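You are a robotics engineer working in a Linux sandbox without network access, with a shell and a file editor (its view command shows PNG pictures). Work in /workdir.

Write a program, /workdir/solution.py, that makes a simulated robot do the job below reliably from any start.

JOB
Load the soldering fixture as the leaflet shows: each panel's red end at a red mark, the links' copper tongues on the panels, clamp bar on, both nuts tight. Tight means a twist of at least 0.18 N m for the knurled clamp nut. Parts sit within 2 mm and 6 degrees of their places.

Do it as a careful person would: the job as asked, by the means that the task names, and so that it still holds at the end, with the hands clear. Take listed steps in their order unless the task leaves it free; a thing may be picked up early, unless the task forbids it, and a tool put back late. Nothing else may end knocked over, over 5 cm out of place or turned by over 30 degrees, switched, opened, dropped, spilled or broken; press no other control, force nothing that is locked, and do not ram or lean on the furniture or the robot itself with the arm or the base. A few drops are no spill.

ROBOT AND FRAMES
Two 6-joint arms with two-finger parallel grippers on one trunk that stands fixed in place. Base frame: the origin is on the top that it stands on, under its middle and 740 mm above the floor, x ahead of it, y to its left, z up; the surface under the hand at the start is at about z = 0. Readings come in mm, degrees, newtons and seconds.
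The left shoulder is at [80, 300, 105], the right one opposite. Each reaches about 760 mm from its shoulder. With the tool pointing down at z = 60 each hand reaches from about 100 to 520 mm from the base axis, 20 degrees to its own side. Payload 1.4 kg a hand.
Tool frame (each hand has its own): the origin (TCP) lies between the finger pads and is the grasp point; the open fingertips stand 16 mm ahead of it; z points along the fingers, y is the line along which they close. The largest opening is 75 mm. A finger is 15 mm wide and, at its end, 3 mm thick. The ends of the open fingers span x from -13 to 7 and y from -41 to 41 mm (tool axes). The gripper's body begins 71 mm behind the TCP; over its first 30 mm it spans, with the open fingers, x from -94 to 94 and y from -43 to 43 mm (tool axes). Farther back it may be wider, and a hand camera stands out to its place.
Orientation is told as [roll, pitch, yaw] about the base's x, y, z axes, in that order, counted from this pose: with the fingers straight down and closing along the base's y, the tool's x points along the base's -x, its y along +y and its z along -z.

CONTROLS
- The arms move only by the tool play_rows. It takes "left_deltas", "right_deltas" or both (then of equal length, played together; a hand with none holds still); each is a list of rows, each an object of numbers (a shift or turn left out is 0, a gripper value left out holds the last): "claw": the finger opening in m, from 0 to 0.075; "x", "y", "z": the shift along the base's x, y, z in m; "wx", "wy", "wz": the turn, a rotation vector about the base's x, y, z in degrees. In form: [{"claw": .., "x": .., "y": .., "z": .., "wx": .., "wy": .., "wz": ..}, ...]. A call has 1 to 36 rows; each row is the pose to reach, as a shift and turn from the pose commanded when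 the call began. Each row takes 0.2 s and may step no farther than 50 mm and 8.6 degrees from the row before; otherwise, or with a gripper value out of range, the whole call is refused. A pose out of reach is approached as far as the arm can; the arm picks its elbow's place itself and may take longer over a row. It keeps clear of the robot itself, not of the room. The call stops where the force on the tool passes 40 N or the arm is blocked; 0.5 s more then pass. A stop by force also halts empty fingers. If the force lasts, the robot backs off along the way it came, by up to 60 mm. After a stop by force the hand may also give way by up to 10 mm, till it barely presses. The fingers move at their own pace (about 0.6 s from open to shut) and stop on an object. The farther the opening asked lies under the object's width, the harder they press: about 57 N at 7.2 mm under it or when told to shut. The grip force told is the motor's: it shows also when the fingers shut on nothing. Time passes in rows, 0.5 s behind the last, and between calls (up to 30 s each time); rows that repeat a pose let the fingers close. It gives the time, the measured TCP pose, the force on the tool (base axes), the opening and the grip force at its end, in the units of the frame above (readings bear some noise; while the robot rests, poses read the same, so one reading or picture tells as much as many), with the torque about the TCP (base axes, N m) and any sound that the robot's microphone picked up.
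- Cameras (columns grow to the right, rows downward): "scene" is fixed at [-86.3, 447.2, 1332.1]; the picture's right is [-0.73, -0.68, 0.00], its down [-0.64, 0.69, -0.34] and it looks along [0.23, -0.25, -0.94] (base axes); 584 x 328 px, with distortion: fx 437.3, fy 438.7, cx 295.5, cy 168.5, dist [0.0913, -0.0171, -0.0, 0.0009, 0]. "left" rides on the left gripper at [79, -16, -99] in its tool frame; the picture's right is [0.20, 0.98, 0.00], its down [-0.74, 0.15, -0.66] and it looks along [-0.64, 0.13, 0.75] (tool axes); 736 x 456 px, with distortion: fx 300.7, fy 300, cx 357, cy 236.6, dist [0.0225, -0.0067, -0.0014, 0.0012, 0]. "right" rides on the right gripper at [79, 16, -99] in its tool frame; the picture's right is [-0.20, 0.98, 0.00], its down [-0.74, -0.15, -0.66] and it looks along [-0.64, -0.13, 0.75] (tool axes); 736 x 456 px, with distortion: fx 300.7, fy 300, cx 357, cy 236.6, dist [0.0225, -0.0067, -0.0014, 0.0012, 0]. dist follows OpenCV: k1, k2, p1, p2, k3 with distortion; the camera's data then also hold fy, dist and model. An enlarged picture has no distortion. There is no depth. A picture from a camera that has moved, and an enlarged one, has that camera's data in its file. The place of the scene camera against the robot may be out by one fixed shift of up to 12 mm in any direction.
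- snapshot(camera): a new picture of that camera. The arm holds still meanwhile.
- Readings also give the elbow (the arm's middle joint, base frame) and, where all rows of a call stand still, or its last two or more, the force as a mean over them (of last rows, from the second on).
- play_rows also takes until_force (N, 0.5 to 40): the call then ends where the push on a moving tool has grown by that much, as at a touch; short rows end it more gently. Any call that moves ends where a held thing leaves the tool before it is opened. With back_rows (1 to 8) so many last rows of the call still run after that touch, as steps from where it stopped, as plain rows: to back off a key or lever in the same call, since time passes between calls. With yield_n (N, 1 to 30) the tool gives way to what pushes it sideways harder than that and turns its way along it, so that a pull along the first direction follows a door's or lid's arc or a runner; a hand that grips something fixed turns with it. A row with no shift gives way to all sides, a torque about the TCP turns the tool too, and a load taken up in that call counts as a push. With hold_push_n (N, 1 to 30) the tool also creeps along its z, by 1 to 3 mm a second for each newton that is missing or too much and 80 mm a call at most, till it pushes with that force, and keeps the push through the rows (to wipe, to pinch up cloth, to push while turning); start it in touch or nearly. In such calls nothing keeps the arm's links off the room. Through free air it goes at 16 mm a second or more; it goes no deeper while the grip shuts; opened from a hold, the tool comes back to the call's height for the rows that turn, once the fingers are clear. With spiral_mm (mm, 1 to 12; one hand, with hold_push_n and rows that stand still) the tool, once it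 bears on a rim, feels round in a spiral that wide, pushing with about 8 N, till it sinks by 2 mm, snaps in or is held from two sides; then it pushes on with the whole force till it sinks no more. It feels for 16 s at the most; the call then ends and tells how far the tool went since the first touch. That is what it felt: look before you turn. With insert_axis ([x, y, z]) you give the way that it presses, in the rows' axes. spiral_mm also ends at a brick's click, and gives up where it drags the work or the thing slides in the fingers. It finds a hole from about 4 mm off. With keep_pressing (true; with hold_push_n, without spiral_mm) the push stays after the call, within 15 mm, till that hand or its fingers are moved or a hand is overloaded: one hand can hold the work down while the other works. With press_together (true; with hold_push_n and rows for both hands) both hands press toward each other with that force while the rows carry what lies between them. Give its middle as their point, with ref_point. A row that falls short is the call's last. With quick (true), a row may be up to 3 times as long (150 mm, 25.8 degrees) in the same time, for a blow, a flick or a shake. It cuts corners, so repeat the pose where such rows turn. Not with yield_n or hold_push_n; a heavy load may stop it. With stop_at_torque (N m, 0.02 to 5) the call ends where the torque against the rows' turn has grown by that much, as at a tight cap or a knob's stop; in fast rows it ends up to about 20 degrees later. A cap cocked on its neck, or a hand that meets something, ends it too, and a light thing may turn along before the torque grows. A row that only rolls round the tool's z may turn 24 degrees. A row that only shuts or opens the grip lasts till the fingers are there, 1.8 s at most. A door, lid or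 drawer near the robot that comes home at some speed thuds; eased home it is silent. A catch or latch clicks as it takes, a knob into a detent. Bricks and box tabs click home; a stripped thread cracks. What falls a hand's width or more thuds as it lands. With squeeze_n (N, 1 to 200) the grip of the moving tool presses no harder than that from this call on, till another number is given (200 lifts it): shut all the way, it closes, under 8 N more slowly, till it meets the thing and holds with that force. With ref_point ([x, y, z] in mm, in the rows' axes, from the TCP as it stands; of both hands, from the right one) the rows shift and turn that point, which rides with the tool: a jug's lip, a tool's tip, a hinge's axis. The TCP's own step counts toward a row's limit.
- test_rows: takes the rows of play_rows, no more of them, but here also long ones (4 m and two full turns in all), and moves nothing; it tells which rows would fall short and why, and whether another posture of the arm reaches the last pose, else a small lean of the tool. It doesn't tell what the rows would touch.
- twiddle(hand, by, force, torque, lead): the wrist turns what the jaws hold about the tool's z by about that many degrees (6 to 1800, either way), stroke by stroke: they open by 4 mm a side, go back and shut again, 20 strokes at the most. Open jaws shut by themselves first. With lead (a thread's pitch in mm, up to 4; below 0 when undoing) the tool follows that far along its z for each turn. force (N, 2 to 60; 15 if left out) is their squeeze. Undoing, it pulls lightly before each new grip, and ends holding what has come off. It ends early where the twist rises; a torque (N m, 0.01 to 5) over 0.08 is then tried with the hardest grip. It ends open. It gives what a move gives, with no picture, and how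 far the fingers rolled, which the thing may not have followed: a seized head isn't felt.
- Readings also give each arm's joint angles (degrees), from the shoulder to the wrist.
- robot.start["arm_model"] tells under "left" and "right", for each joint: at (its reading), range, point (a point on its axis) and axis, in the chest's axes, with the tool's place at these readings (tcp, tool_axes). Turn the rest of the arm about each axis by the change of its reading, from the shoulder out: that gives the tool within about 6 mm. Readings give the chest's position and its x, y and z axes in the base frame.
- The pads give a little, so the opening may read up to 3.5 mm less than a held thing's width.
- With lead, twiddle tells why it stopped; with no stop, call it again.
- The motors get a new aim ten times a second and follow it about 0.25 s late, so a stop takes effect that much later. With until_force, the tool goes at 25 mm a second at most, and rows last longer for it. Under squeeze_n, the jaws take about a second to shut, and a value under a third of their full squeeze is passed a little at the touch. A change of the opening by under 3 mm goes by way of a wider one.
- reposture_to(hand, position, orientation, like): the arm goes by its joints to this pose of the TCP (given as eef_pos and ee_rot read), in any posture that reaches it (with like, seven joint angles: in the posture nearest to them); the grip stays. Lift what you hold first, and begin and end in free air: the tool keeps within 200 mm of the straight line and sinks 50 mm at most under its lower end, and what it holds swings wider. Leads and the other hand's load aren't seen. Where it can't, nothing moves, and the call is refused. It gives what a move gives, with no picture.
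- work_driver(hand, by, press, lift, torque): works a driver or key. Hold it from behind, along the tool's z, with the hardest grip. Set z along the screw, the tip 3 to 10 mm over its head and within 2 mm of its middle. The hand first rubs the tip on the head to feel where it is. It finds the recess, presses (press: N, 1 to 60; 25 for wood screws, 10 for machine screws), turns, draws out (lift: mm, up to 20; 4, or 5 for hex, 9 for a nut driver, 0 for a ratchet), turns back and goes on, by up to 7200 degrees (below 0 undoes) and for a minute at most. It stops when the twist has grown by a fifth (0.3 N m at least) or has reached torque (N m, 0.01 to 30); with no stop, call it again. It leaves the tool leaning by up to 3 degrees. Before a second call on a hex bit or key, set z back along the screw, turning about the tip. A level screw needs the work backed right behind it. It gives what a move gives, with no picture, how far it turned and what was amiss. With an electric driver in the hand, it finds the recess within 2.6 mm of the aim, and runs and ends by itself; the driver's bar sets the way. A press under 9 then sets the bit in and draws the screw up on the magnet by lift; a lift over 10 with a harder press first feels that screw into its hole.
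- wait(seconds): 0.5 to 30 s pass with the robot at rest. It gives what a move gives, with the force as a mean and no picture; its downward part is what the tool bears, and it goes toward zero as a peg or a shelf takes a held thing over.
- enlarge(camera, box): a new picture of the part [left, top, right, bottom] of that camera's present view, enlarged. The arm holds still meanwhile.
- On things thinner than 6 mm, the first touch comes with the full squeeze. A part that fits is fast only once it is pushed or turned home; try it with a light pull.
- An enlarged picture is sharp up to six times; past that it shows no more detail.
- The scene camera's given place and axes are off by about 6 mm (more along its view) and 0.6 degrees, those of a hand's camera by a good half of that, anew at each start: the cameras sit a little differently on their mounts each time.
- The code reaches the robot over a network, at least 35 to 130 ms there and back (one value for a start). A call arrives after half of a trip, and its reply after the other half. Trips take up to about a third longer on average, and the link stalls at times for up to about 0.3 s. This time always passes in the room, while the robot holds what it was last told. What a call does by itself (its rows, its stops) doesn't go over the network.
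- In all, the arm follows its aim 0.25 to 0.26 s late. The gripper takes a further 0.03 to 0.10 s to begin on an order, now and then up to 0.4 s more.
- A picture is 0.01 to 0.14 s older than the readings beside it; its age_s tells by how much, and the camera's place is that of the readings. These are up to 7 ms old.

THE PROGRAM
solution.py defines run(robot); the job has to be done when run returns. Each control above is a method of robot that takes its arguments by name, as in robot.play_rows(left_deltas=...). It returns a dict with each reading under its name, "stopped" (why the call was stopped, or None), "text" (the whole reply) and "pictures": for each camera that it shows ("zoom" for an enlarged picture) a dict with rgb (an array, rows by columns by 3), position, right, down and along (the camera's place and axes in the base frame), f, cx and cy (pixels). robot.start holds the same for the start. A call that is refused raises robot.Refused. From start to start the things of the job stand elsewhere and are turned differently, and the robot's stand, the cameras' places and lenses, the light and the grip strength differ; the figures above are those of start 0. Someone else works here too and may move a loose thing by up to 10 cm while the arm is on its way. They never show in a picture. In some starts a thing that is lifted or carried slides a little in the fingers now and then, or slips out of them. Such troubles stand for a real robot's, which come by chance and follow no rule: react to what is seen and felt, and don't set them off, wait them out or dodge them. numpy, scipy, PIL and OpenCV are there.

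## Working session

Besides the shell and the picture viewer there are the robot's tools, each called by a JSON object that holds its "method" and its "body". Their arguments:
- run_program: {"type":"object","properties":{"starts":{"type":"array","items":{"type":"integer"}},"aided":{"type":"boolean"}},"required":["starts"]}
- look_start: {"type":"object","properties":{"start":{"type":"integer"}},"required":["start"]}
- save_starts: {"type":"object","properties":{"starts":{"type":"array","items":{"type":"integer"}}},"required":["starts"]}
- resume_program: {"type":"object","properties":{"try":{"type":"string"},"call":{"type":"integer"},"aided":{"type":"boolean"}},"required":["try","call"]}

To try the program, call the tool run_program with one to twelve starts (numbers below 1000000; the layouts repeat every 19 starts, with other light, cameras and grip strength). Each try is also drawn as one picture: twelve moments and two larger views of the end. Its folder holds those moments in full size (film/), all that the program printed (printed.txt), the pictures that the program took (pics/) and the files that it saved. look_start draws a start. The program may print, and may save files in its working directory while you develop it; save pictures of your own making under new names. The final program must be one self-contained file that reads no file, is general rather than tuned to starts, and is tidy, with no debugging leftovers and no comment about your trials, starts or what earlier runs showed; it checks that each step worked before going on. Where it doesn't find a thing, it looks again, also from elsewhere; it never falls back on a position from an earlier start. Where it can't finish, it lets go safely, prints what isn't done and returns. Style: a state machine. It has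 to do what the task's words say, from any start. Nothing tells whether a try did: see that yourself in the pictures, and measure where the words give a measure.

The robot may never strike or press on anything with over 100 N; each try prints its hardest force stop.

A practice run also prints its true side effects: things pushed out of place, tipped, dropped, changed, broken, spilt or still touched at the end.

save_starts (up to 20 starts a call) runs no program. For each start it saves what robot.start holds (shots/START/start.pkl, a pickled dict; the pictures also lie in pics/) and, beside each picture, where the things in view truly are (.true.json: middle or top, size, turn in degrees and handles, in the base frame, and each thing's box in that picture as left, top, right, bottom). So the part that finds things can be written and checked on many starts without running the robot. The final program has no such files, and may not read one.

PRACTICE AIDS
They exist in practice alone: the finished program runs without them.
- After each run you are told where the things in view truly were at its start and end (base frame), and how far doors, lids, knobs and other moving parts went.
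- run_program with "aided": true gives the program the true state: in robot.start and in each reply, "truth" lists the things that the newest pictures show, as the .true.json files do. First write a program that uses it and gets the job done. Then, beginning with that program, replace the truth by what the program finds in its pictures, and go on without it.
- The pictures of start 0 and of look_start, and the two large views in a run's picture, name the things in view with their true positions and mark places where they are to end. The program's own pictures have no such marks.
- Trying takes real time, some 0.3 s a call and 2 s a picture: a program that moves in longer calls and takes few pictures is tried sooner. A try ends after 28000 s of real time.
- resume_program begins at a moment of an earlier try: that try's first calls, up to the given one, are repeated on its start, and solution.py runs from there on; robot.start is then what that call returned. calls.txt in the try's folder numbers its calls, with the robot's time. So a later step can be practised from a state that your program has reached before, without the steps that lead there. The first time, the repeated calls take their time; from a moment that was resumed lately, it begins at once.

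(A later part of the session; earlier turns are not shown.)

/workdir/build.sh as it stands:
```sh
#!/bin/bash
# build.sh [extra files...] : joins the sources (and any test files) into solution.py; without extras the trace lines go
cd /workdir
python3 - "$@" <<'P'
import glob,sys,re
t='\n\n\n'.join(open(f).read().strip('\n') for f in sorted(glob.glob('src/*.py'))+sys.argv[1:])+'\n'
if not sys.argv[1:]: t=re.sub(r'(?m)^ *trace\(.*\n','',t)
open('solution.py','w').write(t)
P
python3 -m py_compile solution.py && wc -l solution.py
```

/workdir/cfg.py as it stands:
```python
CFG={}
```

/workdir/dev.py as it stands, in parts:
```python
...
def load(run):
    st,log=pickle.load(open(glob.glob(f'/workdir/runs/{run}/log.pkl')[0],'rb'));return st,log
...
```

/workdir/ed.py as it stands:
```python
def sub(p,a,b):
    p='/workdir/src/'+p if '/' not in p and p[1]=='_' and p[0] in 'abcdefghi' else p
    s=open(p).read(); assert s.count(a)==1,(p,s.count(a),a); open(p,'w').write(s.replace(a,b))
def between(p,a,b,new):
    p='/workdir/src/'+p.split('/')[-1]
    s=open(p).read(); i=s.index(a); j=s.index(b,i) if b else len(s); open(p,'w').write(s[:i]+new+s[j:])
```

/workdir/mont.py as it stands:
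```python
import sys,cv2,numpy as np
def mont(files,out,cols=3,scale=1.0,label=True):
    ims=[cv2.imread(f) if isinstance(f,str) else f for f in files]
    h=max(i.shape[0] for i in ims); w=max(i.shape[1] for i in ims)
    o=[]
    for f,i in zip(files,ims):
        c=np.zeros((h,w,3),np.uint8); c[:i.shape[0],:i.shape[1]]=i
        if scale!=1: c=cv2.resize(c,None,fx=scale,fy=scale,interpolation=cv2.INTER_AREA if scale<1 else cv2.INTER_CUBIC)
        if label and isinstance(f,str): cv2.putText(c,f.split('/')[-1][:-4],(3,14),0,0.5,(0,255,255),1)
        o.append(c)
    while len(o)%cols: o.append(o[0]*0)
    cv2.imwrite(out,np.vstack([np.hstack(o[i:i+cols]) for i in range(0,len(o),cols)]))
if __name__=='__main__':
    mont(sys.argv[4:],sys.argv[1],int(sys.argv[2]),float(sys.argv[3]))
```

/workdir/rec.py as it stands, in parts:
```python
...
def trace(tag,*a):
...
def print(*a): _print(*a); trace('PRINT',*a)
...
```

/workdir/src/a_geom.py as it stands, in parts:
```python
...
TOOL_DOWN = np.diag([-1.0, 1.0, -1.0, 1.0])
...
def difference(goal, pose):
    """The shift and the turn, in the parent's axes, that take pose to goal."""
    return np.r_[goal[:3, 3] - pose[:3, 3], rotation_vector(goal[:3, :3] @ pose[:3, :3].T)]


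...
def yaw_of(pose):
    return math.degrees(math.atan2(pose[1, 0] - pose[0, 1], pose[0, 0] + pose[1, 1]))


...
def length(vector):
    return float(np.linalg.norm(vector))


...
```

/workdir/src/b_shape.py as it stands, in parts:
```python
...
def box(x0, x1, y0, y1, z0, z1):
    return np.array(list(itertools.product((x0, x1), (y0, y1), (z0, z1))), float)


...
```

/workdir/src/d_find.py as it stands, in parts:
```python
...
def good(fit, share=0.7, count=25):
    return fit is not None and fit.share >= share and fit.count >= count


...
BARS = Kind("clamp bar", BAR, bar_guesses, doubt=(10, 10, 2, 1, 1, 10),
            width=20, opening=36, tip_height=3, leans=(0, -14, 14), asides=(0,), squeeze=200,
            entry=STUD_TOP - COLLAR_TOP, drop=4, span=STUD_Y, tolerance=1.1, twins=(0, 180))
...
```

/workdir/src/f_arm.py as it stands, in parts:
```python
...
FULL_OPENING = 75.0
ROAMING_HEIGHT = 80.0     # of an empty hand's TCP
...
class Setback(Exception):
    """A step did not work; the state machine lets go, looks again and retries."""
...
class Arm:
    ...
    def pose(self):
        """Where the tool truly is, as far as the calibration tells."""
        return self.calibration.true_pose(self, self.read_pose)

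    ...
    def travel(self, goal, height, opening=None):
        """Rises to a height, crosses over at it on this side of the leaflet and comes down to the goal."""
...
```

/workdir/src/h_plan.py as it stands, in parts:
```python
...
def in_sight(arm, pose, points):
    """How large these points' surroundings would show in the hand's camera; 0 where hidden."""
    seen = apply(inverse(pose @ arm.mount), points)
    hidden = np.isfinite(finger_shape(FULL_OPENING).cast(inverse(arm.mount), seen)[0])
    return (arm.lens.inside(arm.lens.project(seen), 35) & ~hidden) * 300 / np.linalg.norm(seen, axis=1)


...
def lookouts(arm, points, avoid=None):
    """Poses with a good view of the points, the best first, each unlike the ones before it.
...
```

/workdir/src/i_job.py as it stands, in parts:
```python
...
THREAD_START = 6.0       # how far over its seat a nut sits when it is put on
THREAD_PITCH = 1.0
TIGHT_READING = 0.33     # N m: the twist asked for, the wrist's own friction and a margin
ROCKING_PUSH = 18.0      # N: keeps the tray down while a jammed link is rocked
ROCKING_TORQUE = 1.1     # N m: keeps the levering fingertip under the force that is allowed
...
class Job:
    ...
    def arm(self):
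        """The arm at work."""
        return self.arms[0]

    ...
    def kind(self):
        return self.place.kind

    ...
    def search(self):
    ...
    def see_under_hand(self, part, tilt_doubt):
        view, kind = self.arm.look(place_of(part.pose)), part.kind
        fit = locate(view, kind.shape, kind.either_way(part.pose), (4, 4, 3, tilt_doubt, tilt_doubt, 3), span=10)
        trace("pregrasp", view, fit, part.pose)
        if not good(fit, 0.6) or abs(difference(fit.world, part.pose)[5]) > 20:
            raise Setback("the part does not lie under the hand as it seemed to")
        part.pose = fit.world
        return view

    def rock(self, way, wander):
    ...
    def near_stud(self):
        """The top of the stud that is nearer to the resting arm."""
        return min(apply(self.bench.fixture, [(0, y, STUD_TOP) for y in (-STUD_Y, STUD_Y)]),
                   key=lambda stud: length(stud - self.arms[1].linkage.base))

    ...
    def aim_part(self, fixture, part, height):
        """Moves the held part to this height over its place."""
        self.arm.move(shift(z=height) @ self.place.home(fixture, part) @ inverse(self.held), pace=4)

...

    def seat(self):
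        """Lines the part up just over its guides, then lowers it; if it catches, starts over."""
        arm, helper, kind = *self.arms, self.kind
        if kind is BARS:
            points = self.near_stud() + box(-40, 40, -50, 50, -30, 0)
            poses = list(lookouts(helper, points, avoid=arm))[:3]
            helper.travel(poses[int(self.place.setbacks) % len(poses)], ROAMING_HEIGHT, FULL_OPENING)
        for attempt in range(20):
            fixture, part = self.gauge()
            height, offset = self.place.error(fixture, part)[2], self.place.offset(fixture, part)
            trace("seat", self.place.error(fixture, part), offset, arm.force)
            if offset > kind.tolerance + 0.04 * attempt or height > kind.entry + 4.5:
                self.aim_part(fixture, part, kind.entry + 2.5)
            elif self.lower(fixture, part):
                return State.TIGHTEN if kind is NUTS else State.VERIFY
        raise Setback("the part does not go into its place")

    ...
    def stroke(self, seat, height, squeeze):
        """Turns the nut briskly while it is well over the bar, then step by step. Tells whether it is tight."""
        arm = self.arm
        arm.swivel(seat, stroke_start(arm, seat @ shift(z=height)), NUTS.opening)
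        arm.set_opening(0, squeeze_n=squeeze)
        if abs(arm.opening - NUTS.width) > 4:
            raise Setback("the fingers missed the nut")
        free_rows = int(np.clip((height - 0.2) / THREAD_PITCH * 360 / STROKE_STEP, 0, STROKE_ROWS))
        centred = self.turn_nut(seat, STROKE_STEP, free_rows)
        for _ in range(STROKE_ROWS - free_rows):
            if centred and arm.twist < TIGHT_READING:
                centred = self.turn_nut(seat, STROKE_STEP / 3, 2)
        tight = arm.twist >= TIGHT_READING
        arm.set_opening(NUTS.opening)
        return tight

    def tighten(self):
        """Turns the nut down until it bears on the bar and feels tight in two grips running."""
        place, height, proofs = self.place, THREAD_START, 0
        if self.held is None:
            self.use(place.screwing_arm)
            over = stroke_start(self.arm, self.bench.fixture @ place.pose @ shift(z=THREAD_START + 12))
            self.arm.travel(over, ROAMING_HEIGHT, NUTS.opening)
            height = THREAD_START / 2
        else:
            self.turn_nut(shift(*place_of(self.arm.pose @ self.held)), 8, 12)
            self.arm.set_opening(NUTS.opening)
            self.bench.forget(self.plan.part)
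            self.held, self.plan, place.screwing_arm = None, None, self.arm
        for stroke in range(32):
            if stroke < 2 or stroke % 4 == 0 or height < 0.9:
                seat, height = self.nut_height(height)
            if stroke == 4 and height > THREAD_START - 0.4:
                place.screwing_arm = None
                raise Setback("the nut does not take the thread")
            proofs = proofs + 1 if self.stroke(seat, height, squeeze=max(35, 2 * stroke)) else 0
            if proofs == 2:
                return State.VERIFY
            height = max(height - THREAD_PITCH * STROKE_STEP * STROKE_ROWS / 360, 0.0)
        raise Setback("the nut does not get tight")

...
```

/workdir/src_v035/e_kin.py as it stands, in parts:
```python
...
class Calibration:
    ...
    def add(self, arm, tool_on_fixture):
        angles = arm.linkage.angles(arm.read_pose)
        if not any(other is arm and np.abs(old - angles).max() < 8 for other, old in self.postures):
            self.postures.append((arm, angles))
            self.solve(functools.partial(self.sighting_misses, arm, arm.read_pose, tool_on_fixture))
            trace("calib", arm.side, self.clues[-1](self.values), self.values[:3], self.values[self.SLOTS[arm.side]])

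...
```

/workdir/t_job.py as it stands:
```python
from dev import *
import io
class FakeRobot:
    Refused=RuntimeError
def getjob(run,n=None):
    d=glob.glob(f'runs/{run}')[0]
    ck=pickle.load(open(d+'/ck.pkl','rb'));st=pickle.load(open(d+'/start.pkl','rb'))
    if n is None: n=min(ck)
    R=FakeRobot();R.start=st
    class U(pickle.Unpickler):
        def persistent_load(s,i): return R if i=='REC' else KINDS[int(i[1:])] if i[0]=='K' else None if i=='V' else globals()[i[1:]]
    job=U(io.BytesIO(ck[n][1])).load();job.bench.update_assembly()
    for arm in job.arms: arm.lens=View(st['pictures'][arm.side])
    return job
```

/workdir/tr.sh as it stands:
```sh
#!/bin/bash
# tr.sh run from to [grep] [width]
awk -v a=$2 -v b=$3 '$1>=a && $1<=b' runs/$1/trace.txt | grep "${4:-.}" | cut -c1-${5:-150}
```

View /workdir/view/m.png

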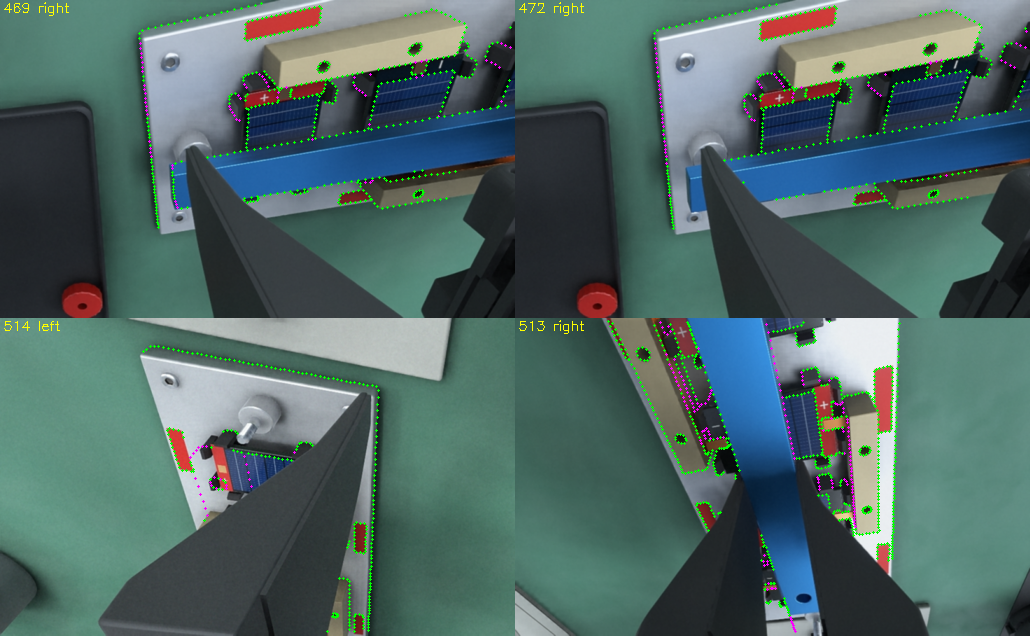

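```bash
cd /workdir && python3 - <<'P'
import glob,re,numpy as np
H=[];T=[];B=[]
for f in sorted(glob.glob('runs/0[56][0389]_*/trace.txt')):
    L=open(f).read().split('\n'); tight=False; kind=None; mx=0
    for l in L:
        w=l.split()
        if len(w)<2: continue
        if w[1]=='plan': kind=w[2]
        if w[1]=='STATE' and w[2]=='VERIFY' and tight: tight=False; T.append(mx); mx=0
        if w[1]=='turned':
            t=float(w[-2]); mx=max(mx,t); tight|=t>=0.33
        if w[1]=='nut' and tight and 'd[' in l: H.append(float(re.search(r'd\[(.*)\]',l)[1].split()[2]))
        if w[1]=='pregrasp' and kind=='clamp' and 'd[' in l: B.append([float(x) for x in re.search(r'd\[(.*)\]',l)[1].split()])
print(len(H),np.percentile(H,[0,5,25,50,75,90,95,99,100]))
print(len(T),np.percentile(T,[0,5,25,50,75,90,95,99,100]))
B=np.abs(B); print(len(B),np.sort(B[:,1])[-8:],np.sort(B[:,5])[-8:])
P
grep -v "  seen\|fixture\|calib\|STATE" runs/068_start95/trace.txt | awk '/plan nut/{exit} $1>=525' | cut -c1-140 | head -14
```

```text
97 [-0.7   -0.5   -0.3   -0.2    0.     0.2    0.42   0.616  1.   ]
86 [0.33   0.3425 0.3825 0.41   0.47   0.51   0.535  0.563  0.58  ]
51 [ 0.8  1.   1.1  1.3  1.3  1.7  1.7 11. ] [0.2 0.2 0.3 0.3 0.4 0.4 0.5 0.5]
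525 set down [ 2.8 4.6 0.5 1.1 -0.4 0. ] [ 0. -1.7 2.6]
537 plan clamp bar right (100.0 -40.0 0.0 y90.0 t0.0)->(262.8 60.2 23.0 y90.0 t0.0) lean14 True c22
543 approach [ -3. -94.8 0.8] right (97.0 -134.8 0.8 y89.8 t0.2)->(262.8 60.2 23.0 y90.0 t0.0) lean0 True c33
546 pregrasp v545 (96.8 -134.8 0.4 y89.9 t0.2) sh1.00 n105 m105 d[-0. 0.2 -0.5 0. 0. 0.1]
548 at grasp [ 0.2 1.1 1.6 0.1 -0. -0.1] [0. 2.8 0.2]
549 closed 19.40 [ 0.7 1.7 1.3 0.2 -0. -0.1] [-0.1 -0.4 0. ] 57.30
553 held v552 (252.4 56.7 51.9 y87.5 t5.0) sh1.00 n48 m44 d[ 0. -0.2 -0.7 0.1 -5. -0.6]
554 bar end v553 (252.1 54.4 50.5 y87.4 t6.7) sh0.87 n46 m23 d[-3.7 -0.3 1. 0.1 -1.2 -0.1] [1. 0.3 0.5 0.5 0.3 0.1]
554 seat [-6.2 10.7 29.4 1.9 -5.9 -2.6] 19.57 [-1.5 -2.3 -1.8]
556 held v555 (253.1 56.1 40.9 y88.5 t2.7) sh1.00 n50 m49 d[ 0. 0.3 -0.9 -0.1 0.1 0.3]
557 bar end v556 (252.9 60.3 38.8 y88.3 t2.9) sh0.83 n49 m27 d[ 2.7 -0.2 0.5 0. -0.5 -0. ] [0.8 0.3 0.6 0.5 0.3 0.1]
557 seat [-0.6 9.6 18.3 2.5 -1.1 -1.7] 14.30 [-2.1 -2.1 -2.1]
559 held v558 (253.2 59.6 40.7 y88.9 t1.5) sh1.00 n48 m48 d[ 0. 0.3 -0.1 -0.1 -0.4 -0.1]
560 bar end v559 (252.9 62.2 38.2 y88.8 t1.8) sh0.79 n50 m24 d[ 1.1 -0.1 0.2 0. -0.1 -0. ] [0.7 0.3 0.6 0.5 0.3 0.1]
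```

```bash
cd /workdir && ./tr.sh 068_start95 549 600 "seat\|reach\|PRINT\|stopped\|SOUND\|plan\|seen clamp" 190; python3 - <<'P'
from dev import *
st,log=load('068_start95')
for n in range(548,578):
    e=log[n]; o=e[3]
    if e[0]=='play_rows':
        k=[k for k in e[2] if 'deltas' in k][0]; s=k[:-7]; r=e[2][k][-1]
        print(n+1,s,len(e[2][k]),np.array([r['x']*1e3,r['y']*1e3,r['z']*1e3,r['wx'],r['wy'],r['wz']]).round(1),o[s+'_eef_pos'],o[s+'_ee_rot'],o[s+'_grip_width'])
P
```

```text
554 seat [-6.2 10.7 29.4 1.9 -5.9 -2.6] 19.57 [-1.5 -2.3 -1.8]
557 seat [-0.6 9.6 18.3 2.5 -1.1 -1.7] 14.30 [-2.1 -2.1 -2.1]
560 seat [ 1.3 10.1 17.6 1.3 -0.9 -1.3] 13.77 [-6.2 -9.8 -5.2]
561 reach ['right hand out of reach, approached as far as the arm can: row 2 (row 2: joint 4 at its end (1 is at the shoulder); short by 4.0 mm and 1.0 degrees)']
563 seat [ 1.6 10.1 17.8 1.2 -0.9 -1.3] 13.74 [-3.6 -1.7 -3. ]
566 seat [ 2.9 9. 18.1 1.1 -1.3 -1.5] 13.61 [-4.6 -3.8 -2.5]
567 reach ['right hand out of reach, approached as far as the arm can: row 2 (row 2: joint 4 at its end (1 is at the shoulder); short by 4.0 mm and 1.0 degrees)']
569 seat [ 2.7 8.7 18.1 1. -1.2 -1.6] 13.61 [-4.2 0.5 -2. ]
572 seat [ 2.9 8.3 18. 0.8 -1.3 -1.7] 13.54 [-3.6 3.4 -0.8]
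573 reach ['right hand out of reach, approached as far as the arm can: row 2 (row 2: joint 4 at its end (1 is at the shoulder); short by 4.0 mm and 1.0 degrees)']
575 seat [ 2.3 8.3 18.1 0.8 -1.2 -1.8] 13.49 [-5.9 -0.9 -2.5]
578 seat [ 3.2 7.4 19. 0.8 -1.9 -1.9] 13.39 [-6.9 2.5 -1.4]
579 reach ['right hand out of reach, approached as far as the arm can: row 2 (row 2: joint 4 at its end (1 is at the shoulder); short by 4.0 mm and 1.0 degrees)']
581 seat [ 2.7 7.5 19.1 0.8 -1.9 -1.9] 13.27 [-10.8 -5.7 -5. ]
582 reach ['right hand out of reach, approached as far as the arm can: row 2 (row 2: joint 4 at its end (1 is at the shoulder); short by 4.0 mm and 1.0 degrees)']
584 seat [ 2.8 7.4 19.4 0.8 -2.1 -1.9] 13.24 [-7.3 5. -0.1]
585 reach ['right hand out of reach, approached as far as the arm can: row 2 (row 2: joint 4 at its end (1 is at the shoulder); short by 4.0 mm and 1.0 degrees)']
587 seat [ 0.7 8.4 17.5 1.1 -1.5 -1.6] 12.77 [-12.8 -6.1 -5.1]
590 seat [ 0.9 7.9 17.9 1.2 -1.8 -1.7] 12.62 [-8. 4.6 -1.6]
593 seat [ 2. 5.9 17.1 0.9 -2. -2.4] 12.79 [-10.5 2. -2.9]
594 reach ['right hand out of reach, approached as far as the arm can: row 1 (row 1: joint 4 at its end (1 is at the shoulder); short by 5.0 mm and 2.0 degrees)']
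596 seat [ 0.2 5.7 17.2 0.9 -1.4 -2.6] 12.82 [-12.1 1.1 -3. ]
599 PRINT Setback with the clamp bar: the part has left the fingers.
549 right 1 [0. 0. 0. 0. 0. 0.] [95.6, -134.0, 20.7] [0.7, -0.8, 92.5] 19.4
550 right 2 [ 1.  -0.9 55.   0.  -0.   0. ] [105.9, -130.2, 71.1] [-1.9, -1.0, 94.5] 19.4
551 right 9 [156.8 192.5   2.2  -0.1   2.3  -1.9] [252.8, 58.6, 76.1] [2.6, -0.5, 90.7] 19.4
552 left 6 [   3.2 -139.1   -1.7   -0.2   -1.5   15.7] [253.6, 351.6, 136.5] [1.6, 0.1, -29.4] 74.9
555 right 6 [ 9.6  8.3 -8.5 -5.8 -1.9  2.7] [253.9, 63.5, 65.3] [3.4, 4.6, 91.9] 19.4
558 right 5 [ 8.7  1.   2.7 -1.1 -2.5  1.7] [253.6, 64.6, 64.7] [2.2, 5.3, 92.3] 19.4
561 right 5 [ 9.7 -1.   3.4 -0.9 -1.3  1.3] [254.8, 64.2, 64.4] [2.1, 5.3, 92.2] 19.4
564 right 5 [ 9.7 -1.3  3.2 -0.9 -1.2  1.3] [256.2, 64.2, 64.7] [2.0, 5.6, 92.2] 19.4
567 right 5 [ 8.7 -2.5  2.9 -1.3 -1.1  1.5] [256.6, 64.4, 64.8] [1.9, 5.5, 92.2] 19.4
570 right 5 [ 8.5 -2.3  2.8 -1.2 -1.   1.6] [257.6, 64.2, 64.7] [1.7, 5.5, 92.4] 19.4
573 right 5 [ 8.2 -2.5  2.9 -1.3 -0.8  1.7] [257.6, 63.4, 64.7] [1.7, 5.6, 92.5] 19.8
576 right 5 [ 8.1 -2.   2.9 -1.2 -0.8  1.8] [259.0, 63.3, 65.5] [1.7, 5.5, 92.9] 19.8
```

```bash
cd /workdir && python3 - <<'P'
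from ed import *
sub('src/i_job.py','''        if not good(fit, 0.6) or abs(difference(fit.world, part.pose)[5]) > 20:
            raise Setback("the part does not lie under the hand as it seemed to")
''','''        if not good(fit, 0.6) or abs(difference(fit.world, part.pose)[5]) > 20:
            raise Setback("the part does not lie under the hand as it seemed to")
        if kind is BARS and length(difference(fit.world, part.pose) * (1, 1, 0, 0, 0, 2)) > 4:
            raise Setback("the bar has moved, and its ends are not seen from here")
''')
sub('src/i_job.py','''            points = self.near_stud() + box(-40, 40, -50, 50, -30, 0)
''','''            bar_end = list(itertools.product((-12, 0, 12), (-18, 0, 18), (0, 15)))
            points = self.near_stud() + np.vstack([bar_end, box(-40, 40, -50, 50, -30, 0)])
''')
sub('src/i_job.py','self.aim_part(fixture, part, kind.entry + 2.5)','self.aim_part(fixture, part, kind.entry + (2.5 if offset < 6 else 8))')
sub('src/i_job.py','(height - 0.2) / THREAD_PITCH','(height - NEAR_SEAT) / THREAD_PITCH')
sub('src/i_job.py','or height < 0.9:','or height < NEAR_SEAT + 0.5:')
sub('src/i_job.py','THREAD_PITCH = 1.0\n','THREAD_PITCH = 1.0\nNEAR_SEAT = 1.0          # a nut that seems to be this far over its seat may already bear on the bar\n')
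P
cat > t_help.py <<'E'
from t_job import *
for run in ('068_start95','068_start89','068_start85','068_start84','060_start82'):
    ck=pickle.load(open(f'runs/{run}/ck.pkl','rb'))
    done=set()
    for n,(s,_) in ck.items():
        if s!='SEAT': continue
        job=getjob(run,n)
        if job.kind is not BARS or job.arm.side in done: continue
        done.add(job.arm.side); arm,helper=job.arms
        end=job.near_stud()+np.array(list(itertools.product((-12, 0, 12), (-18, 0, 18), (0, 15)))); b=job.near_stud()+box(-40, 40, -50, 50, -30, 0)
        out=[]
        for pts in (b,np.vstack([end,b])):
            out.append(' '.join('(%d,%d y%d: %d/%d %.2f)'%(*p[:2,3],yaw_of(p@TOOL_DOWN),(in_sight(helper,p,end)>0).sum(),(in_sight(helper,p,b)>0).sum(),in_sight(helper,p,end).max()) for p in list(lookouts(helper,pts,avoid=arm))[:3]))
        print(run,helper.side,job.near_stud().round()); print('   ',out[0]); print('   ',out[1])
E
python3 t_help.py
```

```text
068_start95 right [263. -98.  43.]
    (201,-158 y0: 11/8 1.40) (253,-248 y14: 18/8 1.29) (369,-217 y59: 18/8 1.26)
    (285,-170 y29: 18/7 1.55) (201,-158 y135: 18/6 1.47) (369,-217 y59: 18/8 1.26)
068_start95 left [263. 218.  43.]
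    (253,351 y-29: 18/8 1.25) (380,299 y-90: 17/6 1.22) (320,299 y0: 1/4 1.60)
    (260,299 y0: 18/6 1.52) (311,367 y-29: 18/6 1.26) (380,299 y-90: 17/6 1.22)
068_start89 left [262. 169.  43.]
    (233,200 y14: 18/8 1.47) (311,232 y-105: 18/8 1.32) (260,300 y0: 18/6 1.37)
    (233,200 y14: 18/8 1.47) (311,232 y-14: 18/4 1.57) (311,232 y-105: 18/8 1.32)
068_start85 left [262.  68.  43.]
    (285,170 y-29: 18/8 1.43) (201,158 y0: 17/8 1.34) (285,170 y-119: 18/8 1.25)
    (285,170 y-29: 18/8 1.43) (160,126 y-150: 17/6 1.49) (201,158 y0: 17/8 1.34)
068_start84 left [263. -31.  43.]
    (190,74 y-150: 18/8 1.35) (190,74 y-59: 18/8 1.19) (286,73 y-89: 18/7 1.26)
    (220,22 y-150: 18/6 1.55) (190,74 y30: 18/6 1.41) (286,73 y-45: 18/6 1.38)
060_start82 right [263.  51.  43.]
    (189,-74 y150: 18/8 1.25) (189,-74 y59: 18/8 1.11) (142,8 y119: 18/6 1.36)
    (189,-74 y150: 18/8 1.25) (142,8 y119: 18/6 1.36) (189,-74 y-30: 18/5 1.35)
```

```bash
cd /workdir && python3 - <<'P'
from ed import *
between('i_job.py','    def seat(self):','        for attempt in range(20):','''    def post_helper(self):
        """Brings the resting hand to where it sees the bar's end; after a setback, to another such pose."""
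        helper, stud = self.arms[1], self.near_stud()
        bar_end = stud + list(itertools.product((-12, 0, 12), (-18, 0, 18), (0, 15)))
        poses = list(lookouts(helper, stud + box(-40, 40, -50, 50, -30, 0), avoid=self.arm))[:6]
        poses = sorted(poses, key=lambda pose: not in_sight(helper, pose, bar_end).all())[:3]
        helper.travel(poses[int(self.place.setbacks) % len(poses)], ROAMING_HEIGHT, FULL_OPENING)

    def seat(self):
        """Lines the part up just over its guides, then lowers it; if it catches, starts over."""
        kind = self.kind
        if kind is BARS:
            self.post_helper()
''')
sub('src/i_job.py','offset, arm.force)','offset, self.arm.force)')
P
./build.sh cfg.py rec.py
```

```text
2223 solution.py
```

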